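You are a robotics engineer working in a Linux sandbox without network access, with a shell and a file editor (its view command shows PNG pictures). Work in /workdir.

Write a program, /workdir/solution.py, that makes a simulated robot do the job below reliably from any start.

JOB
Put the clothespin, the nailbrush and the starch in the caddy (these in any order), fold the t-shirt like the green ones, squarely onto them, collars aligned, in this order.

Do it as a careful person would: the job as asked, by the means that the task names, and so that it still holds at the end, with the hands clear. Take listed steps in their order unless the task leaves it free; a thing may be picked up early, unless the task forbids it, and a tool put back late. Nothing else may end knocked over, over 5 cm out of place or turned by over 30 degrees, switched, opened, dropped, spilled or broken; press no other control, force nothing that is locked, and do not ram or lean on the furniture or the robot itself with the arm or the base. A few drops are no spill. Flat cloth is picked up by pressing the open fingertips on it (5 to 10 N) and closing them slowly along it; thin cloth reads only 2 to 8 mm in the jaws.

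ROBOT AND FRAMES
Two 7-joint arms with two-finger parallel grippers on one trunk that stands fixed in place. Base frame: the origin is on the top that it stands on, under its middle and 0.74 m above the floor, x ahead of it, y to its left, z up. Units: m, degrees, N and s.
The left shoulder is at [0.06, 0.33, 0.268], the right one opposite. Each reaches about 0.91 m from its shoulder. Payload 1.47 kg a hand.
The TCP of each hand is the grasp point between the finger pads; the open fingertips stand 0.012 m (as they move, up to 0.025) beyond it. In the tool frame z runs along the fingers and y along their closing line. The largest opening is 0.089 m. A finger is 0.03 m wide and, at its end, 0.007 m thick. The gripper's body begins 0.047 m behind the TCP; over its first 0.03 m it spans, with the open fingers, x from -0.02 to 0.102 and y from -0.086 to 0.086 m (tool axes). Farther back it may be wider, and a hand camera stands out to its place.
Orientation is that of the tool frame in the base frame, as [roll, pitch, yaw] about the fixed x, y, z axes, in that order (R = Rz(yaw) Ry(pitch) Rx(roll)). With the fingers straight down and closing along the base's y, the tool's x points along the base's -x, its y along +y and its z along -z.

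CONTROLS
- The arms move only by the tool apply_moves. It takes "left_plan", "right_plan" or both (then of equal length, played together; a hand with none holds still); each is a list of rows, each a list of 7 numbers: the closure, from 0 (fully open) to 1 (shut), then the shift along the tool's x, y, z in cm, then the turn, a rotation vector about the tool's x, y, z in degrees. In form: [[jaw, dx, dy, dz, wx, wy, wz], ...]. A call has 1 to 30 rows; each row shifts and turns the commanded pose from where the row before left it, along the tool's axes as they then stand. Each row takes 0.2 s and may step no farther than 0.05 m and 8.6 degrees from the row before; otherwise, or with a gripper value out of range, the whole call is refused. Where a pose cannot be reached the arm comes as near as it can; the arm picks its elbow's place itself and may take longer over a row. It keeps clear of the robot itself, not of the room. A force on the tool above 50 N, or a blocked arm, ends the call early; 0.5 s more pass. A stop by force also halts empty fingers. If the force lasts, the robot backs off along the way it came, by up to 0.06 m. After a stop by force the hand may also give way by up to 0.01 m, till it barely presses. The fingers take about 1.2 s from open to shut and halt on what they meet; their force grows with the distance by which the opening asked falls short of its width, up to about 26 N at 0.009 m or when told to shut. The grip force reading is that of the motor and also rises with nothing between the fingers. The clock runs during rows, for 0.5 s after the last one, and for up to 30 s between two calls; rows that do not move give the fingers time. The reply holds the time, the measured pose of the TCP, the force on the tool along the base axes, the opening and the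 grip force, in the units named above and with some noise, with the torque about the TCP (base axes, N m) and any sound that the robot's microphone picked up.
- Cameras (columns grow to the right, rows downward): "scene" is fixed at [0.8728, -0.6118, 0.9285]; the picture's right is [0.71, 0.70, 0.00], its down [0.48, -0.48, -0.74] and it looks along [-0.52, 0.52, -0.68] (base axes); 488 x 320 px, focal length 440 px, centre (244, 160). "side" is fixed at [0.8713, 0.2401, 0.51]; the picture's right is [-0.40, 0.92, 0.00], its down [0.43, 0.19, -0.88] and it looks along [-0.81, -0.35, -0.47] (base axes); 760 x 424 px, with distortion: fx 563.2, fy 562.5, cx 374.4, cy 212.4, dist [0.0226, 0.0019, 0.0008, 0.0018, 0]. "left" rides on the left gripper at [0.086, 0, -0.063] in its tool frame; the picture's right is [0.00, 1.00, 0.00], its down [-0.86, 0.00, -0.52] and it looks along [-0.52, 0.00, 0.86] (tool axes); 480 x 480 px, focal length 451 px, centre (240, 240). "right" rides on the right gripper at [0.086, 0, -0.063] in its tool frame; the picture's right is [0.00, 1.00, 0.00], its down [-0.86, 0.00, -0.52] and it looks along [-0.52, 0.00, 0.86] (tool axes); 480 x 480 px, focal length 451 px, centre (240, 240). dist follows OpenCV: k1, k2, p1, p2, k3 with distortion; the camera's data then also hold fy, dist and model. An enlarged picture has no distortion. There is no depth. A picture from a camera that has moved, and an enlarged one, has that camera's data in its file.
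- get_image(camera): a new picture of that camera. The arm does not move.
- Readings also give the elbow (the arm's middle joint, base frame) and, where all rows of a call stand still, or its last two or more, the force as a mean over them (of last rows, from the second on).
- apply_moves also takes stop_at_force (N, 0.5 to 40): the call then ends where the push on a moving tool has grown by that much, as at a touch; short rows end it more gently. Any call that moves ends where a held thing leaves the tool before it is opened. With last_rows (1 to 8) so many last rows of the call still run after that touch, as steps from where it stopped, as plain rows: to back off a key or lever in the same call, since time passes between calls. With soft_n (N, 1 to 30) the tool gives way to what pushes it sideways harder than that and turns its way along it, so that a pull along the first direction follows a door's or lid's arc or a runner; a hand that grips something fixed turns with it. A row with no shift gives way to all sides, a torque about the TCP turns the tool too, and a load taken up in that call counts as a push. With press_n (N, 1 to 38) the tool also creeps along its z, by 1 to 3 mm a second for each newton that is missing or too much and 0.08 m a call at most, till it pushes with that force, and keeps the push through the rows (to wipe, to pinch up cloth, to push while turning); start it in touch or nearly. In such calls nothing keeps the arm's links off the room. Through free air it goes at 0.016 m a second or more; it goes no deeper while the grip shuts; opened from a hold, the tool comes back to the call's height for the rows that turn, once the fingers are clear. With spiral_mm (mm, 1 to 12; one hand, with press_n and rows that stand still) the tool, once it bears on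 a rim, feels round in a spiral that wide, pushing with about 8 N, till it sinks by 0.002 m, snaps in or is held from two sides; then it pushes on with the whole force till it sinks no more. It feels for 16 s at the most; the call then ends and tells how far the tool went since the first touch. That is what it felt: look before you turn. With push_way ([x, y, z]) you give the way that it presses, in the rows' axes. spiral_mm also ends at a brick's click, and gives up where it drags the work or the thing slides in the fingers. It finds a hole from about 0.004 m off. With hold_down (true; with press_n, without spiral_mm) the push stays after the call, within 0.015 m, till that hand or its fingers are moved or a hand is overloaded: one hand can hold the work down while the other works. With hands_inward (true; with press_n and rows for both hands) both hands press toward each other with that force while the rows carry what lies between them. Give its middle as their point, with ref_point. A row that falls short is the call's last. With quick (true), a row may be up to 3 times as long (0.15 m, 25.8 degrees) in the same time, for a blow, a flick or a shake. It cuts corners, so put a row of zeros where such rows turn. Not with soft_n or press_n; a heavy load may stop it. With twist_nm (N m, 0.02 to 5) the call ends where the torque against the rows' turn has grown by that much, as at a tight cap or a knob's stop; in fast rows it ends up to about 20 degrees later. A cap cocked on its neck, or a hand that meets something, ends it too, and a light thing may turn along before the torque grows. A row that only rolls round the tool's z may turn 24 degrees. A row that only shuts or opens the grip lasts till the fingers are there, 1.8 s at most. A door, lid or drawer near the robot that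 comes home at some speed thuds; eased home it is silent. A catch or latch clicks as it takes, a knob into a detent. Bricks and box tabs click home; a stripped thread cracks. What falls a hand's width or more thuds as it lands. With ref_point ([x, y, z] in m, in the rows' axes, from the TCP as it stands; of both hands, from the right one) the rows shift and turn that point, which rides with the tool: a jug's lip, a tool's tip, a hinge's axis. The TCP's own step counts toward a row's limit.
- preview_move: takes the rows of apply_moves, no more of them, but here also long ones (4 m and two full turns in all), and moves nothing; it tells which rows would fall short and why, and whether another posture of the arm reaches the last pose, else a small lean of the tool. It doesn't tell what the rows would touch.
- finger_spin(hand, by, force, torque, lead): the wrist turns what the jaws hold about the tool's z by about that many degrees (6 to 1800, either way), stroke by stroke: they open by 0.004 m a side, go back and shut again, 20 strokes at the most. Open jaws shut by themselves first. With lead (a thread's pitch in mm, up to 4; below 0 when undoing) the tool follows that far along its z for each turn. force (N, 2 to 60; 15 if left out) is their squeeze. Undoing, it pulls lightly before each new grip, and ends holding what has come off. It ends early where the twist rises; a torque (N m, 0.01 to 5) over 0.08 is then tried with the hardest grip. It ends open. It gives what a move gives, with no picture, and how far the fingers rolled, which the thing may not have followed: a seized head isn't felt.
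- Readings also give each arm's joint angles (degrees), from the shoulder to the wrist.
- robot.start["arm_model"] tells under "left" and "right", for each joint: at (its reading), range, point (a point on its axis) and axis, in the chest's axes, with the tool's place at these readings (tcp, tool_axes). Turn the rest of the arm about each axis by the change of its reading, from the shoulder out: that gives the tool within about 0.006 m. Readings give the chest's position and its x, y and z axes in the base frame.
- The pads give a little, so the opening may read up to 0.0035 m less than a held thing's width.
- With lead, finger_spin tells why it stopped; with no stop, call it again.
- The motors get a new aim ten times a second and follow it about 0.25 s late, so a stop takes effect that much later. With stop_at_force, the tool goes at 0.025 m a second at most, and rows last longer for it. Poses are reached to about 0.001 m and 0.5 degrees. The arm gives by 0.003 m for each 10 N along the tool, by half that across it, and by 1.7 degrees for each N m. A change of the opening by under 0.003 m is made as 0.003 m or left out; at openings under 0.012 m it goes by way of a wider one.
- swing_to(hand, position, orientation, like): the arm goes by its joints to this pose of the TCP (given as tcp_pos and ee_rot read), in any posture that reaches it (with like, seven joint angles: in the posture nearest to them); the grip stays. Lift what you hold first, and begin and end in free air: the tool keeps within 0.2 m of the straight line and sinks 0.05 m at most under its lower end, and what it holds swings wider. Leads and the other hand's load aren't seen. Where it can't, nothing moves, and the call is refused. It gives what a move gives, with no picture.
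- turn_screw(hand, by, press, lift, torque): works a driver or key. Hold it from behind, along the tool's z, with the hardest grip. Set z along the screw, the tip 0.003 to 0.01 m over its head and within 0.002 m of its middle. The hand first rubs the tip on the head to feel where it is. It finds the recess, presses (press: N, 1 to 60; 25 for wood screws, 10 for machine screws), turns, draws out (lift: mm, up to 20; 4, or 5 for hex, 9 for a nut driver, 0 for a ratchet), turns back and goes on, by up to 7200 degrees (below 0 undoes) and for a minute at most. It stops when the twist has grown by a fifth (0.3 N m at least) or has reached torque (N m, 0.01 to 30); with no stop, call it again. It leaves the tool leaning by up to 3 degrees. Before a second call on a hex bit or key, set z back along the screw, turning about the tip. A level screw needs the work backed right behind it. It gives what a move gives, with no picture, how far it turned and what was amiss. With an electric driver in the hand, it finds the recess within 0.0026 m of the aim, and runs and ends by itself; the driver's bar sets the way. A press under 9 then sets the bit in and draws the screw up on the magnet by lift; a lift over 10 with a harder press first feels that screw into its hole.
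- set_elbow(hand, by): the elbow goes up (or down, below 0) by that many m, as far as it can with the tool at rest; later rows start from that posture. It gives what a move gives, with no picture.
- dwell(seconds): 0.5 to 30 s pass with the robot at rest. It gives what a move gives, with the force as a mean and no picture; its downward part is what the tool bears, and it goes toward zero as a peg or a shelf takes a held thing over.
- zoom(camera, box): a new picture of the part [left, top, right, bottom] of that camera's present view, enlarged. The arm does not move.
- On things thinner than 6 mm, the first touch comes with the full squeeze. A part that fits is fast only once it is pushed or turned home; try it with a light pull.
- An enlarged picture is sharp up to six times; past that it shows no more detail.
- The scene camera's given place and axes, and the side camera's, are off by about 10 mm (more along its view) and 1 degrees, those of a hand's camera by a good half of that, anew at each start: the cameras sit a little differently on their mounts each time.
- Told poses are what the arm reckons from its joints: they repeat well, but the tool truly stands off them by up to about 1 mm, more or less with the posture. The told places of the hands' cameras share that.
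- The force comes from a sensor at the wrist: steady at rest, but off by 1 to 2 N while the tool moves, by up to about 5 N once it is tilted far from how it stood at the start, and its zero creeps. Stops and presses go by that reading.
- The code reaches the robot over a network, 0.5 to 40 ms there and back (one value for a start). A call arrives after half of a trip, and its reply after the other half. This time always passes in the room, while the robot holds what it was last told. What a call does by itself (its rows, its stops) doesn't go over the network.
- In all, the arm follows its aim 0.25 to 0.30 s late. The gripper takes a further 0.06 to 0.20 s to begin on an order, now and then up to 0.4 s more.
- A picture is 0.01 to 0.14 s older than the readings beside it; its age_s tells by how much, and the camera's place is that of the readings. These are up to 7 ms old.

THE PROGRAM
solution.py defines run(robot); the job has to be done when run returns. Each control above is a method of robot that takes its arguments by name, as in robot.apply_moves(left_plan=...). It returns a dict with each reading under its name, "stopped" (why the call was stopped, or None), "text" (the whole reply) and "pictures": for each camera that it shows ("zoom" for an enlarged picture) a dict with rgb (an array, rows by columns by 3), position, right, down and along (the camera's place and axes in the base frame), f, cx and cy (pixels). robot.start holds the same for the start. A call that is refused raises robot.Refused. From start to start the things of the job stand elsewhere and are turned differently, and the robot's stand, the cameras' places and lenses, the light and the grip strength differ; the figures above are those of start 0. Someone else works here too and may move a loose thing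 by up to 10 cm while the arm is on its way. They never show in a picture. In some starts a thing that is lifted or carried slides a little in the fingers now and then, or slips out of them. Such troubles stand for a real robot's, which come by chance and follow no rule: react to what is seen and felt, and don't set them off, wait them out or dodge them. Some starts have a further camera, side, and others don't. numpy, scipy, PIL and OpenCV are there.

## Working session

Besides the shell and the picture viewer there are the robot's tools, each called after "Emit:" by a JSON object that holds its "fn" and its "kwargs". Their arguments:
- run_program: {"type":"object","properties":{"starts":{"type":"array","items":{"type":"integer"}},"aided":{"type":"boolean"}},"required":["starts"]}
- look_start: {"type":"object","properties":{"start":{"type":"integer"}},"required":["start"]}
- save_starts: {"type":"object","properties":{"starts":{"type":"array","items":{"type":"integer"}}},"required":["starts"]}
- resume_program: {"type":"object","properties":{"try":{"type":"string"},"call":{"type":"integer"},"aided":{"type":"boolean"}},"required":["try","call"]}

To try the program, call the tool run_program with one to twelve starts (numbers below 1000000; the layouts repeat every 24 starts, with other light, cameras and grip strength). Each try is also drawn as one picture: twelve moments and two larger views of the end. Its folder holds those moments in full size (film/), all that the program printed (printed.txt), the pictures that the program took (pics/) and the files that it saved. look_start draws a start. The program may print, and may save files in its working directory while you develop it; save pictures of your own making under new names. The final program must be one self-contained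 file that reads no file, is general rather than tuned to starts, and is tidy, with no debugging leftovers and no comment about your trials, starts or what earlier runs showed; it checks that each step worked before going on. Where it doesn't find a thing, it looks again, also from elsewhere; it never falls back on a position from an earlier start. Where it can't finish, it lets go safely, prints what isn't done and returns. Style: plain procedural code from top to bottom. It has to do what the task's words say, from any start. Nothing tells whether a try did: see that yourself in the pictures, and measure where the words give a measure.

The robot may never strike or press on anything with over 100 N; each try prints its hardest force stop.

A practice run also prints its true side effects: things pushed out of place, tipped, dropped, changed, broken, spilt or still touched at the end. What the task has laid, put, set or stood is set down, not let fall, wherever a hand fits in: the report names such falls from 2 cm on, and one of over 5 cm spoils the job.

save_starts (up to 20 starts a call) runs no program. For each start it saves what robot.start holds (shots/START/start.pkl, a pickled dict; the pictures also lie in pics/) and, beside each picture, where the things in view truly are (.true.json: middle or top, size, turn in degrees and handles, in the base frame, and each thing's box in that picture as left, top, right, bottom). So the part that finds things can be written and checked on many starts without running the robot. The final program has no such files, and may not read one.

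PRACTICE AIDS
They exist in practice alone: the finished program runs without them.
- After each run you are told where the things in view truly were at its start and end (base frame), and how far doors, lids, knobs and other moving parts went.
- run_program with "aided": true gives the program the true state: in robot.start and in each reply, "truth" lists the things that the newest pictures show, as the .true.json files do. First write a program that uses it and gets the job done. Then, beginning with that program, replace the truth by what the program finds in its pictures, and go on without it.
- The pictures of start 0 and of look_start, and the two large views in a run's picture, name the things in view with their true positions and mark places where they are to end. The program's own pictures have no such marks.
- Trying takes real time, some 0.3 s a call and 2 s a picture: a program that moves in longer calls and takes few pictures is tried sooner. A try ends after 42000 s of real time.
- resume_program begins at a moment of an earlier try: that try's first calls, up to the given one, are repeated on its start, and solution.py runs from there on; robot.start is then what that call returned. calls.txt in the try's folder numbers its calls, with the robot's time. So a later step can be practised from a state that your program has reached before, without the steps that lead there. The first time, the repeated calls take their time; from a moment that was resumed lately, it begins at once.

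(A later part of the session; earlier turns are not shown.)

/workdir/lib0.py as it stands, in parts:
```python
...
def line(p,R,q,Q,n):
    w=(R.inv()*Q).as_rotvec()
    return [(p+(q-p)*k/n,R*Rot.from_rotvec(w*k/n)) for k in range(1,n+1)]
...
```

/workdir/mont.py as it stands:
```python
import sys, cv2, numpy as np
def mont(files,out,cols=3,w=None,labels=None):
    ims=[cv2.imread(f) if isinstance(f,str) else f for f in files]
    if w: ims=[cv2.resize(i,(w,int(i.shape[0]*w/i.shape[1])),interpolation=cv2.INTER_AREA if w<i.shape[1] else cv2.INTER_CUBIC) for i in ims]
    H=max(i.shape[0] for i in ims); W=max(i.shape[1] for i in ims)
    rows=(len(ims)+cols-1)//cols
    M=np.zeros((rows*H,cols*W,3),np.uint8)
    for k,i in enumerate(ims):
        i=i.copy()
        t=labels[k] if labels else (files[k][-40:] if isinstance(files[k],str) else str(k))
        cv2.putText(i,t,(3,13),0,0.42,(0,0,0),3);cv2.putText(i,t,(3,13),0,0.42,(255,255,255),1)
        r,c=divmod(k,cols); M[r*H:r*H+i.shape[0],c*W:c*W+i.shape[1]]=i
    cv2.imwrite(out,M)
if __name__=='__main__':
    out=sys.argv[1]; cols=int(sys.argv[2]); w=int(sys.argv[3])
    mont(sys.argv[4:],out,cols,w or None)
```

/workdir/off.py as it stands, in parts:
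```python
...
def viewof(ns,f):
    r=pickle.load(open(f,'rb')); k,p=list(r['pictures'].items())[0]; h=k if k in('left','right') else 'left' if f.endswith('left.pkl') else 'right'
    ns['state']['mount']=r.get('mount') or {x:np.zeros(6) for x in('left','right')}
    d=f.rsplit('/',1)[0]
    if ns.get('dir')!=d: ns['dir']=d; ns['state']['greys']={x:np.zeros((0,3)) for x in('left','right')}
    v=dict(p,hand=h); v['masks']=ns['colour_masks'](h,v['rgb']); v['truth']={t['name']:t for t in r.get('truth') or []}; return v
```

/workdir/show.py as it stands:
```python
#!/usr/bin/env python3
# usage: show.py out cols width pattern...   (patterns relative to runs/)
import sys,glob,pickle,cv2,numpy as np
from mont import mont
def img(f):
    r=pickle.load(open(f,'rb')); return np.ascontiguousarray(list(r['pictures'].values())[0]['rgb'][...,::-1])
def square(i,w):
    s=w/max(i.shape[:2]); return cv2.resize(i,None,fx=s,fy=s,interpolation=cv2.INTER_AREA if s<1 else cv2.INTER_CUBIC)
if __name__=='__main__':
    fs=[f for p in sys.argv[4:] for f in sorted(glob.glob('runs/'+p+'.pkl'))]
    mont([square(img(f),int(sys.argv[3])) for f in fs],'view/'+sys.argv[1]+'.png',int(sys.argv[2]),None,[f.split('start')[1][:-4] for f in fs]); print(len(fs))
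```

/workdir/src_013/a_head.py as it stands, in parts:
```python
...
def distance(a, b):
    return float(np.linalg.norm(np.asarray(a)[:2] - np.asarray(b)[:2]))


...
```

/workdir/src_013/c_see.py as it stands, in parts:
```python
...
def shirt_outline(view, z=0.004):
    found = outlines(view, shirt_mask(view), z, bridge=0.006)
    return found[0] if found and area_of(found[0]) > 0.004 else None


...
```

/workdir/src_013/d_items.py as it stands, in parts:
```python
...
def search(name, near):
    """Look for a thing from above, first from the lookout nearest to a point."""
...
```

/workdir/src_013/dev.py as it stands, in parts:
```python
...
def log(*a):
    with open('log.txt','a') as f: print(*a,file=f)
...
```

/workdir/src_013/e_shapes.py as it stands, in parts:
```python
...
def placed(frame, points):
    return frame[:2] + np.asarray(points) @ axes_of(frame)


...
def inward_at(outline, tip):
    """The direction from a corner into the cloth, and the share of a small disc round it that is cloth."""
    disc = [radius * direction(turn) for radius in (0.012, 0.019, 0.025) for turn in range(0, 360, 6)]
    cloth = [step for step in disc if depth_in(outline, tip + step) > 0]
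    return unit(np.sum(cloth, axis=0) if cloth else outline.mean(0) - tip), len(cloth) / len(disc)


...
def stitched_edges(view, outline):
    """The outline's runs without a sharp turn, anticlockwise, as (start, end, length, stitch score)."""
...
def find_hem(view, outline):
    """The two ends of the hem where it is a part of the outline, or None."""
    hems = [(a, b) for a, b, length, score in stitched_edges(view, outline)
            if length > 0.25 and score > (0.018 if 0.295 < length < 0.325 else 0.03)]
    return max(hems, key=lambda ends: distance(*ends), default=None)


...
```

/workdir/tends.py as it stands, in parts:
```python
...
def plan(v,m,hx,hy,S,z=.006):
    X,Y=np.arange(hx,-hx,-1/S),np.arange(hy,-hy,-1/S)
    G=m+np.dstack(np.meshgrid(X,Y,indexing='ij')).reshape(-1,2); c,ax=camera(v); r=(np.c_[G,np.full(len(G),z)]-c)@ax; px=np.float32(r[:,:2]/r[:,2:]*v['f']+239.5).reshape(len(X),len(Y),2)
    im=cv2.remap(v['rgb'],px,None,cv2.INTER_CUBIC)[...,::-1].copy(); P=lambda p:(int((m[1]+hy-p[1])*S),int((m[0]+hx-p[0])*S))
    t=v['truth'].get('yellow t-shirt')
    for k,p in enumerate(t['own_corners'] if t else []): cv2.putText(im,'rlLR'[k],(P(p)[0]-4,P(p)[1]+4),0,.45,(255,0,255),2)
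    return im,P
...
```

View /workdir/view/a.png

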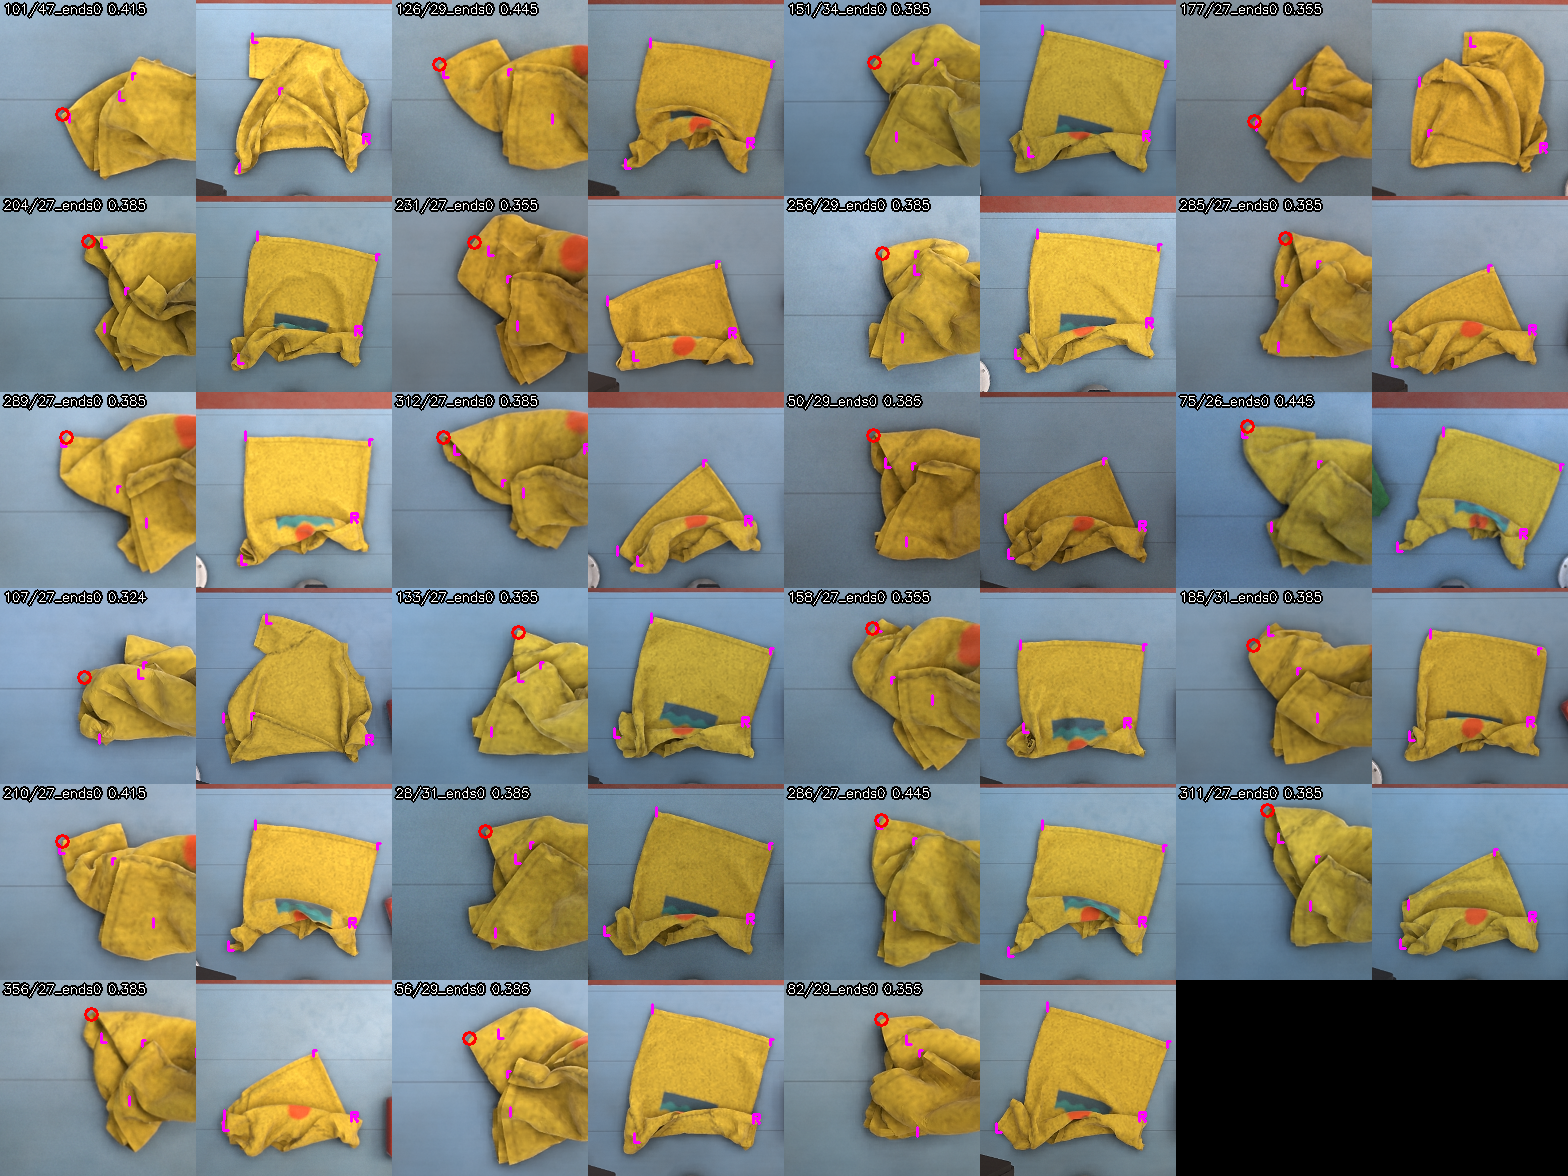

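```bash
cd /workdir && grep -E "^pile|^push|\[dock|NOTDONE|\[undo" runs/013_start311/log.txt | cut -c1-210 | head -60; ./show.py a 5 280 '013_start311/*_dock_left' '013_start311/*_undo_left'
```

```text
pile [  0.379   0.515 183.513] [0.27  0.508] 0.001 {'name': 'folded green t-shirt', 'centre': [0.267, 0.514, 0.01], 'size': [0.189, 0.229, 0.021], 'yaw': 91.0, 'tilt': 0, 'foot_top_z': [-0.002, 0.022]}
pile [  0.379   0.515 183.496] [0.27  0.509] 0.002 {'name': 'folded green t-shirt', 'centre': [0.267, 0.514, 0.01], 'size': [0.189, 0.229, 0.021], 'yaw': 91.0, 'tilt': 0, 'foot_top_z': [-0.002, 0.022]}
push [ 0.06  -0.002] 175 2.6
  [dock] rows 1 t 303.5 real 41 l [0.114, 0.514, 0.13] [358, -1, -3] F[-0.3, -0.3, 0.0] o0.07 g0.1 e0.17 
  [dock] rows 2 t 304.8 real 4 l [0.113, 0.514, 0.05] [358, -1, -3] F[0.0, 0.2, -0.3] o0.07 g0.0 e0.10 
  [dock] rows 2 t 307.9 real 8 l [0.114, 0.514, -0.0] [358, -1, -3] F[0.1, -0.3, -0.2] o0.07 g0.2 e0.08 
  [dock] rows 6 t 308.9 real 3 l [0.131, 0.514, 0.0] [358, -1, -3] F[-0.2, 0.0, -0.4] o0.07 g0.0 e0.08  left hand out of reach, approached as far as the arm can: row 2 (row 2: the arm would meet the robot's bod
  [dock] rows 1 t 311.1 real 6 l [0.105, 0.515, 0.005] [358, -1, -3] F[0.0, -0.3, -0.3] o0.07 g0.1 e-0.03 
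  [dock] rows 2 t 312.1 real 3 l [0.106, 0.515, 0.139] [358, -1, -3] F[-0.4, 0.0, 0.0] o0.07 g0.1 e-0.09 
  [dock] rows 1 t 315.8 real 11 l [0.358, 0.504, 0.38] [353, -31, 4] F[0.4, -0.1, -0.1] o0.0887 g0.1 e0.11 
pile now [0.273 0.509] 183.8 aim [0.33  0.507] [([0.268, 0.507, 0.031], 93.0), ([0.267, 0.514, 0.01], 91.0)]
push [ 0.045 -0.002] 174 2.9
  [dock] rows 1 t 323.6 real 24 l [0.117, 0.514, 0.131] [358, -1, -3] F[-0.2, -0.2, -0.3] o0.07 g0.0 e0.17 
  [dock] rows 2 t 325.2 real 5 l [0.117, 0.515, 0.05] [358, -1, -3] F[0.1, -0.7, 0.1] o0.07 g0.1 e0.10 
  [dock] rows 2 t 328.0 real 8 l [0.116, 0.515, 0.0] [358, -1, -3] F[0.1, -0.3, -0.2] o0.07 g0.1 e0.08 
  [dock] rows 5 t 329.0 real 3 l [0.134, 0.513, 0.0] [358, -1, -3] F[-0.4, -0.4, -0.3] o0.07 g0.0 e0.08  left hand out of reach, approached as far as the arm can: row 2 (row 2: the arm would meet the robot's bo
  [dock] rows 1 t 330.4 real 5 l [0.11, 0.514, 0.004] [358, -1, -2] F[0.1, 0.0, -0.4] o0.07 g0.1 e-0.03 
  [dock] rows 2 t 331.4 real 2 l [0.109, 0.513, 0.139] [358, -1, -2] F[0.0, -0.2, -0.9] o0.07 g0.1 e-0.10 
  [dock] rows 1 t 335.2 real 11 l [0.346, 0.504, 0.38] [354, -31, 3] F[0.5, 0.3, -0.2] o0.0887 g0.1 e0.10 
pile now [0.273 0.508] 183.6 aim [0.318 0.507] [([0.269, 0.507, 0.031], 93.0), ([0.267, 0.514, 0.01], 91.0)]
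push [ 0.045 -0.002] 174 2.9
  [dock] rows 1 t 341.6 real 20 l [0.117, 0.514, 0.131] [358, -1, -3] F[0.1, -0.4, -0.3] o0.07 g0.1 e0.17 
  [dock] rows 2 t 343.0 real 4 l [0.117, 0.514, 0.05] [358, -1, -3] F[0.0, -0.6, -0.3] o0.07 g0.1 e0.10 
  [dock] rows 2 t 345.8 real 7 l [0.117, 0.515, 0.001] [358, -1, -3] F[-0.1, -0.3, -0.2] o0.07 g0.1 e0.08 
  [dock] rows 5 t 346.7 real 3 l [0.132, 0.513, 0.0] [358, -1, -3] F[-0.1, -0.5, -0.3] o0.07 g0.1 e0.08  left hand out of reach, approached as far as the arm can: row 2 (row 2: the arm would meet the robot's bo
  [dock] rows 1 t 348.2 real 4 l [0.108, 0.513, 0.004] [358, -1, -3] F[0.0, -0.1, 0.0] o0.07 g0.0 e-0.02 
  [dock] rows 2 t 349.1 real 3 l [0.107, 0.513, 0.141] [358, -1, -2] F[0.2, -0.1, 0.3] o0.07 g0.1 e-0.09 
  [dock] rows 1 t 353.6 real 13 l [0.345, 0.505, 0.38] [354, -31, 3] F[0.2, -0.2, -0.1] o0.0887 g0.1 e0.10 
pile now [0.273 0.508] 183.5 aim [0.318 0.507] [([0.269, 0.507, 0.031], 93.0), ([0.267, 0.514, 0.01], 91.0)]
push [ 0.045 -0.002] 175 2.9
  [dock] rows 1 t 360.1 real 21 l [0.116, 0.513, 0.131] [358, -1, -3] F[-0.3, -0.5, -0.1] o0.07 g0.1 e0.17 
  [dock] rows 2 t 361.5 real 4 l [0.117, 0.514, 0.051] [358, -1, -3] F[-0.2, -0.3, -0.2] o0.07 g0.1 e0.10 
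  [dock] rows 2 t 364.3 real 7 l [0.117, 0.513, -0.001] [358, -1, -3] F[0.1, -0.4, 0.1] o0.07 g0.0 e0.08 
  [dock] rows 5 t 365.3 real 3 l [0.134, 0.514, 0.0] [358, -1, -2] F[-0.2, -0.4, 0.1] o0.07 g0.1 e0.07  left hand out of reach, approached as far as the arm can: row 2 (row 2: the arm would meet the robot's bod
  [dock] rows 1 t 366.7 real 5 l [0.109, 0.515, 0.004] [358, -1, -2] F[0.0, -0.4, -0.2] o0.07 g0.1 e-0.02 
  [dock] rows 2 t 367.7 real 3 l [0.109, 0.515, 0.14] [358, -1, -2] F[-0.2, -0.3, -0.3] o0.07 g0.0 e-0.09 
  [dock] rows 1 t 371.3 real 10 l [0.346, 0.505, 0.38] [354, -31, 3] F[0.4, -0.2, 0.1] o0.0887 g0.2 e0.11 
pile now [0.273 0.509] 183.7 aim [0.318 0.507] [([0.269, 0.507, 0.031], 93.0), ([0.267, 0.514, 0.01], 91.0)]
push [ 0.045 -0.002] 174 2.6
  [dock] rows 1 t 378.4 real 19 l [0.119, 0.515, 0.13] [358, -1, -3] F[0.1, -0.3, -0.2] o0.07 g0.2 e0.17 
  [dock] rows 2 t 379.7 real 4 l [0.116, 0.514, 0.051] [358, -1, -3] F[-0.1, -0.5, -0.1] o0.07 g0.0 e0.10 
  [dock] rows 2 t 382.5 real 8 l [0.116, 0.514, 0.0] [358, -1, -3] F[-0.1, -0.4, 0.2] o0.07 g0.0 e0.08 
  [dock] rows 5 t 383.5 real 3 l [0.139, 0.514, 0.0] [358, 0, -1] F[-0.3, -0.2, 0.0] o0.07 g0.2 e0.07  left hand out of reach, approached as far as the arm can: row 2 (row 2: the arm would meet the robot's body
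  [dock] rows 1 t 384.3 real 2 l [0.136, 0.513, -0.0] [358, 0, -1] F[-0.2, -0.4, 0.1] o0.07 g0.0 e0.07  left hand out of reach, approached as far as the arm can: row 1 (row 1: the arm would meet the robot's bod
  [dock] rows 2 t 385.2 real 3 l [0.137, 0.513, 0.14] [358, 0, -1] F[0.3, -0.2, -0.3] o0.07 g0.2 e0.05 
  [dock] rows 1 t 389.7 real 13 l [0.346, 0.505, 0.38] [355, -31, 3] F[0.6, -0.2, -0.1] o0.0887 g0.0 e0.11 
pile now [0.275 0.507] 182.9 aim [0.318 0.507] [([0.272, 0.506, 0.031], 93.0), ([0.267, 0.514, 0.01], 91.0)]
push [ 0.045 -0.002] 175 2.9
  [dock] rows 1 t 395.8 real 21 l [0.119, 0.512, 0.13] [358, -1, -3] F[-0.1, -0.3, -0.1] o0.07 g0.0 e0.17 
  [dock] rows 2 t 397.9 real 7 l [0.12, 0.513, 0.051] [358, -1, -3] F[-0.1, -0.6, -0.1] o0.07 g0.0 e0.10 
  [dock] rows 2 t 400.8 real 9 l [0.12, 0.513, -0.0] [358, -1, -3] F[-0.1, -0.7, 0.1] o0.07 g0.0 e0.08 
  [dock] rows 5 t 401.8 real 3 l [0.135, 0.513, -0.0] [358, -1, -2] F[0.0, -0.3, -0.1] o0.07 g0.1 e0.08  left hand out of reach, approached as far as the arm can: row 2 (row 2: the arm would meet the robot's bo
  [dock] rows 1 t 403.4 real 5 l [0.11, 0.512, 0.003] [358, -1, -2] F[0.0, -0.2, -0.1] o0.07 g0.1 e-0.03 
  [dock] rows 2 t 404.3 real 3 l [0.111, 0.512, 0.142] [358, -1, -2] F[0.1, -0.5, 0.4] o0.07 g0.1 e-0.11 
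  [dock] rows 1 t 408.8 real 13 l [0.349, 0.503, 0.381] [354, -31, 3] F[0.4, -0.2, -0.1] o0.0887 g0.2 e0.11 
pile now [0.275 0.507] 182.7 aim [0.32  0.506] [([0.272, 0.506, 0.031], 93.0), ([0.267, 0.514, 0.01], 91.0)]
push [ 0.045 -0.002] 175 2.7
  [dock] rows 1 t 415.9 real 23 l [0.119, 0.513, 0.13] [358, -1, -3] F[0.1, -0.5, 0.0] o0.07 g0.0 e0.17 
  [dock] rows 2 t 417.2 real 3 l [0.12, 0.513, 0.051] [358, -1, -3] F[-0.1, -0.9, 0.0] o0.07 g0.1 e0.10 
  [dock] rows 2 t 420.1 real 7 l [0.119, 0.512, -0.0] [358, -1, -3] F[-0.1, -0.4, 0.0] o0.07 g0.1 e0.08 
9
```

View /workdir/view/a.png

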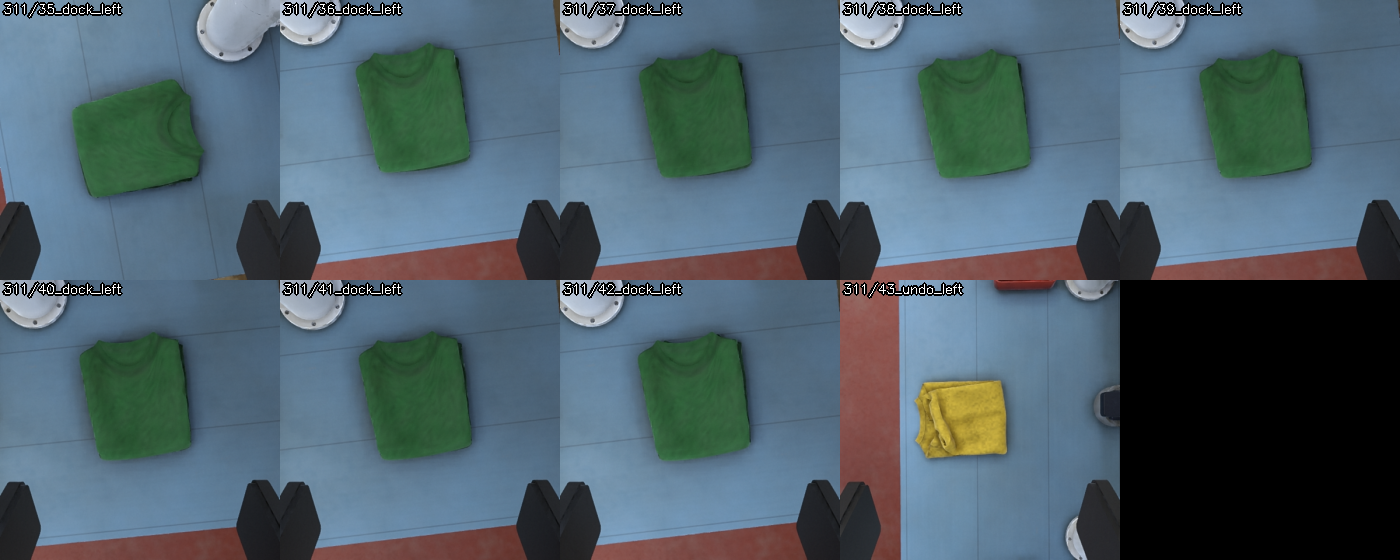

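```bash
cd /workdir && grep -A8 -m1 "^push" runs/013_start311/log.txt | cut -c1-480; grep -h "short\|out of reach" runs/01[23]_*/log.txt | grep -v "\[dock\] rows [56] t 3[0-9][0-9].* l \[0.13" | cut -c1-330 | head -20; grep -h -A1 "^push" runs/01[23]_*/log.txt | grep swung | cut -c1-140 | head -70
```

```text
push [ 0.06  -0.002] 175 2.6
  swung left [-74. -10.   0. 110.   0.  80. 104.] [-108.7, -65.5, 32.0, 167.2, 28.5, 79.1, 76.5] 302.2  [-0.    -0.     0.001  0.015  0.142  0.002]
  [dock] rows 1 t 303.5 real 41 l [0.114, 0.514, 0.13] [358, -1, -3] F[-0.3, -0.3, 0.0] o0.07 g0.1 e0.17 
  [dock] rows 2 t 304.8 real 4 l [0.113, 0.514, 0.05] [358, -1, -3] F[0.0, 0.2, -0.3] o0.07 g0.0 e0.10 
  [dock] rows 2 t 307.9 real 8 l [0.114, 0.514, -0.0] [358, -1, -3] F[0.1, -0.3, -0.2] o0.07 g0.2 e0.08 
  [dock] rows 6 t 308.9 real 3 l [0.131, 0.514, 0.0] [358, -1, -3] F[-0.2, 0.0, -0.4] o0.07 g0.0 e0.08  left hand out of reach, approached as far as the arm can: row 2 (row 2: the arm would meet the robot's body; short by 0.014 m and 3.0 degrees)
  [dock] rows 1 t 311.1 real 6 l [0.105, 0.515, 0.005] [358, -1, -3] F[0.0, -0.3, -0.3] o0.07 g0.1 e-0.03 
  [dock] rows 2 t 312.1 real 3 l [0.106, 0.515, 0.139] [358, -1, -3] F[-0.4, 0.0, 0.0] o0.07 g0.1 e-0.09 
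  swung left [-20. -10.   0. 110.   0.  80. 153.] [-9.1, 0.7, -9.6, 87.6, -14.6, 119.1, 150.4] 314.4  [ 0.001  0.     0.    -0.051  0.213  0.093]
  [side1] rows 6 t 191.0 real 6 r [0.109, 0.16, 0.144] [191, 0, 0] F[0.4, -0.2, 0.2] o0.0344 g0.1 e-0.06  right hand out of reach, approached as far as the arm can: row 6 (row 6: the arm would meet the other arm; short by 0.013 m and 1.0 degrees)
  [side1] rows 6 t 199.5 real 6 r [0.12, 0.12, 0.146] [196, 0, 0] F[-0.2, 0.0, 0.3] o0.034 g0.0 e-0.03  right hand out of reach, approached as far as the arm can: row 6 (row 6: the arm would meet the other arm; short by 0.063 m and 4.0 degrees)
  [side1] rows 2 t 200.3 real 3 r [0.111, 0.14, 0.137] [194, 0, 0] F[-0.5, -0.2, 0.7] o0.034 g0.1 e-0.03  right hand out of reach, approached as far as the arm can: row 1 (row 1: the arm would meet the other arm; short by 0.012 m and 1.0 degrees)
  [side1] rows 6 t 219.3 real 5 r [0.123, 0.12, 0.147] [196, 0, 0] F[-0.1, 0.1, 0.1] o0.0344 g0.0 e-0.02  right hand out of reach, approached as far as the arm can: row 6 (row 6: the arm would meet the other arm; short by 0.064 m and 4.0 degrees)
  [side1] rows 2 t 220.2 real 2 r [0.113, 0.139, 0.137] [195, 0, 0] F[-0.2, -0.4, 0.5] o0.0344 g0.1 e-0.03  right hand out of reach, approached as far as the arm can: row 1 (row 1: the arm would meet the other arm; short by 0.012 m and 1.0 degrees)
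  [side2] rows 7 t 223.1 real 10 l [0.125, -0.128, 0.174] [166, 0, -3] F[-0.3, 0.1, 0.5] o0.034 g0.0 e0.06  left hand out of reach, approached as far as the arm can: row 7 (row 7: the arm would meet the other arm; short by 0.042 m and 8.0 degrees)
  [dock] rows 1 t 384.3 real 2 l [0.136, 0.513, -0.0] [358, 0, -1] F[-0.2, -0.4, 0.1] o0.07 g0.0 e0.07  left hand out of reach, approached as far as the arm can: row 1 (row 1: the arm would meet the robot's body; short by 0.023 m and 0.0 degrees)
  [dock] rows 5 t 401.8 real 3 l [0.135, 0.513, -0.0] [358, -1, -2] F[0.0, -0.3, -0.1] o0.07 g0.1 e0.08  left hand out of reach, approached as far as the arm can: row 2 (row 2: the arm would meet the robot's body; short by 0.014 m and 3.0 degrees)
  [dock] rows 5 t 421.0 real 4 l [0.144, 0.512, -0.001] [358, 0, -1] F[-0.5, -0.4, -0.6] o0.07 g0.0 e0.07  left hand out of reach, approached as far as the arm can: row 2 (row 2: the arm would meet the robot's body; short by 0.006 m and 1.0 degrees)
  [dock] rows 1 t 421.8 real 4 l [0.144, 0.512, -0.001] [358, 0, -1] F[-0.4, -0.5, -0.6] o0.07 g0.1 e0.07  left hand out of reach, approached as far as the arm can: row 1 (row 1: the arm would meet the robot's body; short by 0.025 m and 0.0 degrees)
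  swung left [-86. -10.   0. 110.   0.  80.  92.] [-118.7, -32.3, 31.6, 153.2, 19.6, 56.7, 75.7] 307.0  [-0. -0.  0.  0. -0. -0.]
  swung left [-63. -10.   0. 110.   0.  80.  25.] [-57.5, 8.3, -5.3, 117.8, 0.9, 53.8, 24.8] 322.8  [-0.001  0.001 -0.     0.1    0.007  0.2
  swung left [ 37. -10.   0. 110.   0.  80. -55.] [22.0, -0.2, 13.5, 127.5, -16.7, 64.0, -47.7] 396.1  [ 0.    -0.    -0.    -0.117 -0.053  
  swung left [-28. -10.   0. 110.   0.  80. -30.] [-29.8, 25.4, 1.6, 92.1, -9.9, 78.5, -26.7] 415.3  [ 0.    -0.    -0.     0.167 -0.202 -0.
  swung left [-48. -10.   0. 110.   0.  80.  40.] [-45.9, -4.3, -2.1, 132.8, -0.2, 51.6, 40.2] 301.6  [ 0.    -0.    -0.001  0.1   -0.003 -0
  swung left [ 37. -10.   0. 110.   0.  80. -59.] [45.5, -5.6, -10.0, 133.5, -18.7, 62.7, -50.0] 368.7  [ 0.    -0.     0.     0.096 -0.212 
  swung left [-46. -10.   0. 110.   0.  80. 108.] [-88.1, -66.7, 36.9, 165.2, 29.4, 86.4, 76.1] 341.7  [-0.     0.    -0.001  0.08  -0.014 -
  swung left [ 17. -10.   0. 110.   0.  80. -13.] [16.4, 23.5, 0.6, 94.6, -4.3, 79.7, -11.4] 385.8  [ 0.     0.     0.    -0.099 -0.158  0.1
  swung left [-87. -10.   0. 110.   0.  80.  91.] [-43.2, -63.7, -39.8, 164.3, -36.4, 76.1, 124.7] 300.8  [ 0.001  0.     0.     0.1   -0.09
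  swung left [-57. -10.   0. 110.   0.  80.  31.] [-55.4, -4.5, -1.1, 133.0, -0.3, 51.7, 31.7] 317.6  [-0.     0.     0.     0.    -0.2    0
  swung left [ 38. -10.   0. 110.   0.  80. -52.] [23.6, 0.9, 13.4, 126.1, -16.0, 65.2, -44.8] 390.0  [ 0.    -0.    -0.     0.063 -0.213  0
  swung left [-19. -10.   0. 110.   0.  80. -19.] [-15.6, 14.5, -3.8, 107.7, -5.2, 75.0, -17.7] 407.0  [ 0.    -0.001 -0.001 -0.253 -0.1   -
  swung left [  6. -10.   0. 110.   0.  80. -84.] [30.6, -59.9, -23.3, 167.1, -31.3, 86.5, -62.8] 423.2  [ 0.     0.    -0.001  0.037 -0.101
  swung left [-41. -10.   0. 110.   0.  80.  47.] [-20.0, 11.9, -22.7, 114.1, 5.8, 55.2, 42.9] 293.5  [ 0.     0.    -0.001 -0.159  0.095 -0
  swung left [ 37. -10.   0. 110.   0.  80. -48.] [43.1, -10.0, -6.9, 137.7, -16.0, 65.3, -40.4] 367.6  [ 0.     0.    -0.001 -0.028 -0.184 
  swung left [-65. -10.   0. 110.   0.  80.  45.] [-57.1, 0.3, -7.6, 127.7, 0.2, 52.0, 45.0] 283.5  [-0.    -0.    -0.    -0.153  0.128 -0.0
  swung left [ 22. -10.   0. 110.   0.  80. -42.] [16.4, -3.1, 5.0, 130.1, -13.0, 67.0, -36.1] 330.8  [0.    0.    0.    0.031 0.034 0.128]
  swung left [-46. -10.   0. 110.   0.  80.  54.] [-60.0, -21.6, 14.2, 148.7, 6.7, 52.5, 48.3] 275.8  [ 0.    -0.001 -0.    -0.248  0.016 -0
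  swung left [ 32. -10.   0. 110.   0.  80. -42.] [23.0, -2.6, 8.2, 129.7, -13.0, 66.9, -36.9] 347.9  [-0.    -0.    -0.001 -0.116 -0.178  0
  swung left [-52. -10.   0. 110.   0.  80. 125.] [-80.3, -59.2, 25.8, 166.0, 19.9, 80.5, 103.8] 292.0  [-0.    -0.     0.     0.031  0.132 
  swung left [-46. -10.   0. 110.   0.  80.  42.] [-48.6, -12.2, 2.3, 141.0, 0.6, 51.2, 41.2] 309.8  [-0.  0. -0.  0.  0. -0.]
  swung left [ 33. -10.   0. 110.   0.  80. -61.] [53.3, -15.2, -20.9, 142.2, -23.6, 63.2, -48.0] 356.3  [ 0.     0.    -0.001 -0.109  0.027
  swung left [ -0. -10.   0. 110.   0.  80.  -9.] [-0.2, 20.0, -0.1, 99.8, -3.0, 77.9, -8.4] 372.0  [-0.    -0.    -0.    -0.201  0.109  0.0
  swung left [-101.  -10.    0.  110.    0.   80.   77.] [-141.2, -59.2, 37.8, 163.8, 33.6, 72.1, 47.1] 313.6  [-0.    -0.001  0.    -0.1   
  swung left [-41. -10.   0. 110.   0.  80.  50.] [-37.5, -6.1, -2.9, 134.8, -0.6, 51.3, 50.3] 332.5  [-0.    -0.    -0.     0.099 -0.001  0
  swung left [ 30. -10.   0. 110.   0.  80. -58.] [50.2, -15.0, -21.0, 141.8, -22.6, 64.2, -45.1] 379.2  [ 0.    -0.    -0.001 -0.037 -0.081
  swung left [-14. -10.   0. 110.   0.  80. -11.] [-11.3, 19.4, -2.6, 100.7, -2.8, 77.6, -10.5] 396.5  [ 0.    -0.    -0.    -0.053 -0.001  
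  swung left [-21. -10.   0. 110.   0.  80.  84.] [-60.7, -63.5, 37.0, 165.7, 33.8, 75.3, 53.3] 295.8  [ 0.     0.    -0.001  0.212 -0.097 -
  swung left [  56.  -10.    0.  110.    0.   80. -113.] [22.7, -64.2, 30.5, 166.6, 24.0, 84.0, -138.7] 313.8  [-0.    -0.    -0.     0.055 
  swung left [  1. -10.   0. 110.   0.  80.  17.] [0.9, 18.4, 0.7, 102.2, 5.1, 76.9, 15.0] 392.8  [ 0.     0.    -0.    -0.079 -0.199 -0.029
  swung left [ 43. -10.   0. 110.   0.  80. -26.] [41.9, 1.0, 0.8, 124.9, -8.5, 70.5, -22.1] 409.4  [ 0.001 -0.     0.     0.28   0.098  0.0
  swung left [-65. -10.   0. 110.   0.  80.  34.] [-54.6, 1.2, -10.2, 126.5, 0.2, 52.1, 34.0] 285.7  [ 0.    -0.    -0.     0.071 -0.031  0.
  swung left [ 34. -10.   0. 110.   0.  80. -41.] [22.6, -1.0, 10.6, 127.8, -12.8, 67.2, -35.5] 331.4  [-0.    -0.    -0.001  0.055  0.077  
  swung left [-92. -10.   0. 110.   0.  80.  81.] [-113.7, -37.7, 21.6, 158.6, 15.4, 57.9, 67.8] 292.6  [ 0.     0.     0.    -0.058  0.013 
  swung left [-53. -10.   0. 110.   0.  80.  35.] [-50.8, 6.9, -2.3, 119.5, 0.4, 53.4, 34.6] 310.5  [ 0.001 -0.     0.001 -0.1    0.107  0.1
  swung left [ 38. -10.   0. 110.   0.  80. -59.] [23.2, -2.8, 12.9, 130.6, -17.0, 62.1, -51.5] 357.6  [-0.    -0.     0.    -0.058  0.102 -
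  swung left [-12. -10.   0. 110.   0.  80. -26.] [-14.1, 18.3, 2.0, 102.5, -8.8, 75.6, -22.4] 377.5  [ 0.    -0.    -0.    -0.089  0.052  0
  swung left [-83. -10.   0. 110.   0.  80.  78.] [-106.3, -32.0, 22.8, 154.9, 14.4, 56.2, 66.3] 305.3  [ 0.    -0.     0.    -0.232 -0.003 
  swung left [-34. -10.   0. 110.   0.  80.  44.] [-10.1, 0.4, -24.4, 127.6, 0.2, 52.1, 44.2] 323.4  [-0.     0.001 -0.001 -0.057  0.    -0.
  swung left [ 36. -10.   0. 110.   0.  80. -67.] [57.7, -18.7, -22.7, 145.1, -26.7, 62.4, -51.7] 373.8  [-0.     0.     0.     0.048  0.151
  swung left [  1. -10.   0. 110.   0.  80. -20.] [-0.8, 22.2, 2.5, 96.7, -7.2, 78.1, -17.5] 389.7  [ 0.     0.    -0.     0.047  0.123  0.0
  swung left [-69. -10.   0. 110.   0.  80.  97.] [-103.2, -61.1, 32.5, 166.4, 29.5, 72.8, 70.8] 292.5  [-0.     0.     0.     0.086  0.    
  swung left [-39. -10.   0. 110.   0.  80.  44.] [-30.6, 2.4, -8.2, 125.1, 0.5, 52.7, 43.7] 308.2  [-0.     0.     0.     0.295 -0.012 -0.0
  swung left [ 38. -10.   0. 110.   0.  80. -64.] [59.1, -17.4, -22.2, 143.9, -25.6, 63.0, -49.3] 354.6  [-0.     0.    -0.     0.036  0.198
  swung left [  0. -10.   0. 110.   0.  80. -19.] [0.0, 22.8, 0.3, 95.8, -6.2, 78.5, -17.0] 370.8  [ 0.    -0.    -0.     0.17   0.014  0.04
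  swung left [-96. -10.   0. 110.   0.  80.  79.] [-135.9, -66.4, 36.7, 166.4, 34.1, 77.6, 47.7] 292.9  [-0.     0.     0.     0.27   0.091 
  swung left [-54. -10.   0. 110.   0.  80.  34.] [-51.1, -5.8, -3.0, 134.3, -0.3, 51.5, 34.1] 309.7  [-0.001 -0.     0.001  0.    -0.003 -0
  swung left [ 37. -10.   0. 110.   0.  80. -60.] [46.6, -5.2, -11.5, 133.0, -18.8, 62.1, -50.4] 358.8  [-0.     0.     0.     0.061  0.152 
  swung left [ -6. -10.   0. 110.   0.  80. -17.] [-6.1, 17.2, -0.4, 103.9, -5.7, 76.2, -15.4] 375.2  [ 0.    -0.    -0.    -0.078  0.06   0
  swung left [-67. -10.   0. 110.   0.  80.  40.] [-78.0, -22.2, 10.8, 149.3, 4.9, 52.6, 36.1] 288.0  [ 0.    -0.     0.001  0.338 -0.125  0
  swung left [ 28. -10.   0. 110.   0.  80. -40.] [21.2, 5.4, 5.9, 120.2, -12.9, 69.0, -34.0] 333.8  [-0.    -0.    -0.    -0.062 -0.021  0.
  swung left [-74. -10.   0. 110.   0.  80. 104.] [-108.7, -65.5, 32.0, 167.2, 28.5, 79.1, 76.5] 302.2  [-0.    -0.     0.001  0.015  0.142 
  swung left [-73. -10.   0. 110.   0.  80. 105.] [-109.3, -65.5, 33.3, 166.8, 29.4, 79.4, 76.4] 322.3  [ 0.     0.     0.    -0.079 -0.027 
  swung left [-73. -10.   0. 110.   0.  80. 105.] [-109.4, -65.8, 33.3, 166.9, 29.5, 79.6, 76.4] 340.3  [ 0.     0.    -0.     0.218  0.09  
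  swung left [-73. -10.   0. 110.   0.  80. 105.] [-109.3, -65.9, 33.3, 167.0, 29.5, 79.5, 76.1] 358.7  [-0.001  0.001  0.    -0.082  0.08  
  swung left [-73. -10.   0. 110.   0.  80. 105.] [-109.6, -65.2, 33.3, 166.8, 29.3, 79.3, 76.1] 376.2  [-0.001  0.001 -0.    -0.078 -0.035 
  swung left [-72. -10.   0. 110.   0.  80. 106.] [-109.2, -66.4, 33.5, 167.1, 30.1, 79.9, 76.3] 394.9  [-0.001  0.    -0.     0.012  0.332 
  swung left [-72. -10.   0. 110.   0.  80. 106.] [-108.9, -66.5, 33.6, 167.0, 30.0, 80.2, 76.5] 414.6  [ 0.    -0.     0.001 -0.182  0.12  
  swung left [-67. -10.   0. 110.   0.  80.  35.] [-58.3, 1.7, -9.1, 125.8, 0.4, 52.6, 35.3] 290.3  [ 0.001 -0.     0.001  0.179  0.     0. 
  swung left [ 30. -10.   0. 110.   0.  80. -42.] [17.9, 0.7, 10.9, 126.0, -13.2, 67.5, -35.7] 337.3  [ 0.    -0.    -0.001  0.079 -0.056  0
  swung left [-55. -10.   0. 110.   0.  80.  43.] [-49.3, 0.1, -5.3, 127.8, -0.2, 51.9, 43.4] 295.2  [ 0.    -0.    -0.     0.175 -0.027  0.
  swung left [ 36. -10.   0. 110.   0.  80. -40.] [25.6, -4.6, 9.2, 131.7, -11.8, 66.9, -35.4] 339.8  [-0.    -0.    -0.     0.191 -0.128 -0
```

```bash
cd /workdir && python3 - <<'E'
import glob,re,numpy as np
for f in sorted(glob.glob('runs/01[23]_*/log.txt')):
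    L=open(f).read().split('\n')
    for i,l in enumerate(L):
        if l.startswith('push'):
            blk=[x for x in L[i+1:i+9] if x.startswith('  [')][:5]
            P=[re.search(r'l \[(.*?)\] \[(.*?)\] F\[(.*?)\].* e(\S+)',x) for x in blk]
            low=[p for p in P if p and float(p.group(1).split(',')[2])<0.02][:2]
            out=[]
            for p in low:
                t=np.array(eval(p.group(1))); y,a,b=eval(p.group(2)); fl=t[:2]-0.272*np.sin(np.radians([a,b]))
                out.append((t.tolist(),y,a,b,round(np.hypot(*(t[:2]-(.06,.33))),3),round(np.hypot(*(fl-(.06,.33))),3),p.group(4)))
            if out and min(o[5] for o in out)<0.235: print(f[5:-8],l[:22],out,'SHORT' if any('out of reach' in x for x in blk) else '')
E
```

```text
012_start177 push [ 0.091 -0.078] 1 [([0.177, 0.454, 0.004], 334, -6, -6, np.float64(0.17), np.float64(0.211), '0.03'), ([0.292, 0.356, -0.002], 335, 0, 0, np.float64(0.233), np.float64(0.233), '0.02')] 
012_start204 push [ 0.09  -0.003] 1 [([0.072, 0.556, -0.002], 358, 0, 0, np.float64(0.226), np.float64(0.226), '-0.09'), ([0.193, 0.551, -0.002], 358, 0, 0, np.float64(0.258), np.float64(0.258), '-0.02')] 
012_start204 push [0.   0.03] 266 0 [([0.226, 0.381, 0.008], 90, -9, 16, np.float64(0.174), np.float64(0.21), '-0.03'), ([0.226, 0.441, 0.007], 90, -7, 13, np.float64(0.2), np.float64(0.205), '-0.06')] 
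012_start289 push [ 0.03  -0.002] 1 [([0.166, 0.465, 0.005], 357, -5, -7, np.float64(0.172), np.float64(0.212), '0.05'), ([0.224, 0.461, -0.001], 356, 0, -1, np.float64(0.21), np.float64(0.213), '-0.01')] 
012_start312 push [ 0.201 -0.061] 1 [([0.016, 0.56, -0.002], 358, 0, 0, np.float64(0.234), np.float64(0.234), '0.13'), ([0.246, 0.487, -0.002], 358, 0, 0, np.float64(0.243), np.float64(0.243), '0.03')] 
012_start75 push [ 0.008 -0.029] 8 [([0.264, 0.408, -0.002], 285, 0, 0, np.float64(0.218), np.float64(0.218), '0.03'), ([0.277, 0.35, -0.002], 285, 0, 0, np.float64(0.218), np.float64(0.218), '0.01')] 
012_start75 push [0.071 0.023] 179 [([0.151, 0.193, 0.005], 11, -5, 7, np.float64(0.164), np.float64(0.205), '-0.04'), ([0.248, 0.225, -0.002], 11, -1, 1, np.float64(0.215), np.float64(0.222), '-0.00')] 
013_start210 push [ 0.102 -0.025] 1 [([0.138, 0.533, -0.002], 346, 0, 0, np.float64(0.217), np.float64(0.217), '0.09'), ([0.269, 0.501, -0.002], 346, 0, 0, np.float64(0.27), np.float64(0.27), '0.10')] 
013_start28 push [ 0.134 -0.012] 1 [([0.038, 0.54, -0.002], 355, 0, 0, np.float64(0.211), np.float64(0.211), '0.11'), ([0.203, 0.525, -0.003], 355, 0, 0, np.float64(0.242), np.float64(0.242), '0.09')] 
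013_start311 push [ 0.06  -0.002] 1 [([0.114, 0.514, -0.0], 358, -1, -3, np.float64(0.192), np.float64(0.207), '0.08'), ([0.131, 0.514, 0.0], 358, -1, -3, np.float64(0.197), np.float64(0.212), '0.08')] SHORT
013_start311 push [ 0.045 -0.002] 1 [([0.116, 0.515, 0.0], 358, -1, -3, np.float64(0.193), np.float64(0.208), '0.08'), ([0.134, 0.513, 0.0], 358, -1, -3, np.float64(0.197), np.float64(0.212), '0.08')] SHORT
013_start311 push [ 0.045 -0.002] 1 [([0.117, 0.515, 0.001], 358, -1, -3, np.float64(0.194), np.float64(0.209), '0.08'), ([0.132, 0.513, 0.0], 358, -1, -3, np.float64(0.197), np.float64(0.212), '0.08')] SHORT
013_start311 push [ 0.045 -0.002] 1 [([0.117, 0.513, -0.001], 358, -1, -3, np.float64(0.192), np.float64(0.207), '0.08'), ([0.134, 0.514, 0.0], 358, -1, -2, np.float64(0.198), np.float64(0.209), '0.07')] SHORT
013_start311 push [ 0.045 -0.002] 1 [([0.116, 0.514, 0.0], 358, -1, -3, np.float64(0.192), np.float64(0.207), '0.08'), ([0.139, 0.514, 0.0], 358, 0, -1, np.float64(0.2), np.float64(0.205), '0.07')] SHORT
013_start311 push [ 0.045 -0.002] 1 [([0.12, 0.513, -0.0], 358, -1, -3, np.float64(0.193), np.float64(0.208), '0.08'), ([0.135, 0.513, -0.0], 358, -1, -2, np.float64(0.198), np.float64(0.208), '0.08')] SHORT
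013_start311 push [ 0.045 -0.002] 1 [([0.119, 0.512, -0.0], 358, -1, -3, np.float64(0.191), np.float64(0.206), '0.08'), ([0.144, 0.512, -0.001], 358, 0, -1, np.float64(0.2), np.float64(0.205), '0.07')] SHORT
```

```bash
cd /workdir
cat > tcuff.py <<'E'
#!/usr/bin/env python3
# tcuff.py cols 'glob' : stitched edges on overview pictures that are not flat
import sys,re
from tends import *
ims=[];N=[]
for f in [f for p in sys.argv[2:] for f in sorted(glob.glob('runs/'+p+'.pkl'))]:
    d=f.rsplit('/',1)[0]; L=open(d+'/log.txt').read()
    for g in sorted(glob.glob(d+'/0[1-4]_*left.pkl')): viewof(ns,g)
    work=np.array(re.search(r'room \[(.*?)\]',L).group(1).split(),float); v=viewof(ns,f); o=shirt_outline(v); t=v['truth'].get('yellow t-shirt')
    if t and t['lies_open']>0.8: continue
    h=find_hem(v,o)
    if h and distance(*h)>0.3: continue
    im,P=plan(v,placed(work,(0.2,0)),.25,.25,520)
    E=[e for e in stitched_edges(v,o) if e[2]<0.13 and e[3]>0.025]
    for a,b,l,s in E: cv2.line(im,P(a),P(b),(255,0,0) if 0.035<s<0.115 else (255,255,255),1)
    if h: cv2.line(im,P(h[0]),P(h[1]),(0,0,255),1)
    c=find_cuffs(v,o) if 'find_cuffs' in ns else None
    for p in c or []: cv2.circle(im,P(p),6,(0,255,0),2)
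    print(f.split('start')[1][:-9],[(round(l,3),round(float(s),3)) for a,b,l,s in E],h and (round(distance(*h),3),[round(inward_at(o,p)[1],2) for p in h]))
    ims.append(im); N.append(f.split('start')[1][:-9])
mont(ims,'view/a.png',int(sys.argv[1]),None,N)
E
chmod +x tcuff.py; ./tcuff.py 6 '01[0-3]_*/*_o[1-9]_left'
```

```text
101/48_o1 [(0.112, 0.121), (0.091, 0.068), (0.078, 0.031), (0.09, 0.03)] None
101/50_o2 [(0.102, 0.05), (0.092, 0.055)] None
101/52_o3 [] None
177/28_o1 [(0.089, 0.094), (0.106, 0.05)] None
231/28_o1 [] (0.299, [0.29, 0.31])
285/28_o1 [(0.089, 0.109), (0.094, 0.071)] (0.294, [0.3, 0.38])
50/30_o1 [(0.084, 0.087), (0.09, 0.077), (0.127, 0.066)] (0.294, [0.28, 0.38])
50/31_o2 [(0.073, 0.088)] None
50/32_o3 [(0.076, 0.148), (0.102, 0.079)] (0.251, [0.26, 0.32])
107/28_o1 [(0.079, 0.114), (0.084, 0.107), (0.077, 0.07)] None
107/30_o2 [(0.08, 0.069)] None
107/32_o3 [(0.114, 0.125), (0.089, 0.087), (0.094, 0.05)] None
185/32_o1 [(0.127, 0.067)] (0.291, [0.34, 0.36])
235/30_o1 [] None
235/32_o2 [(0.083, 0.183)] None
235/34_o3 [(0.087, 0.088), (0.085, 0.128), (0.112, 0.121)] None
235/35_o4 [(0.086, 0.083), (0.106, 0.099), (0.071, 0.107), (0.096, 0.1), (0.12, 0.098)] None
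235/36_o5 [(0.087, 0.085), (0.108, 0.108), (0.072, 0.125), (0.118, 0.102)] None
235/38_o6 [(0.071, 0.074), (0.084, 0.054), (0.087, 0.032)] None
311/28_o1 [(0.073, 0.029)] (0.277, [0.3, 0.38])
356/28_o1 [(0.084, 0.077), (0.121, 0.068)] (0.275, [0.31, 0.44])
356/29_o2 [(0.117, 0.041), (0.088, 0.068)] None
356/31_o3 [(0.073, 0.039)] None
356/33_o4 [(0.095, 0.063), (0.112, 0.096)] None
```

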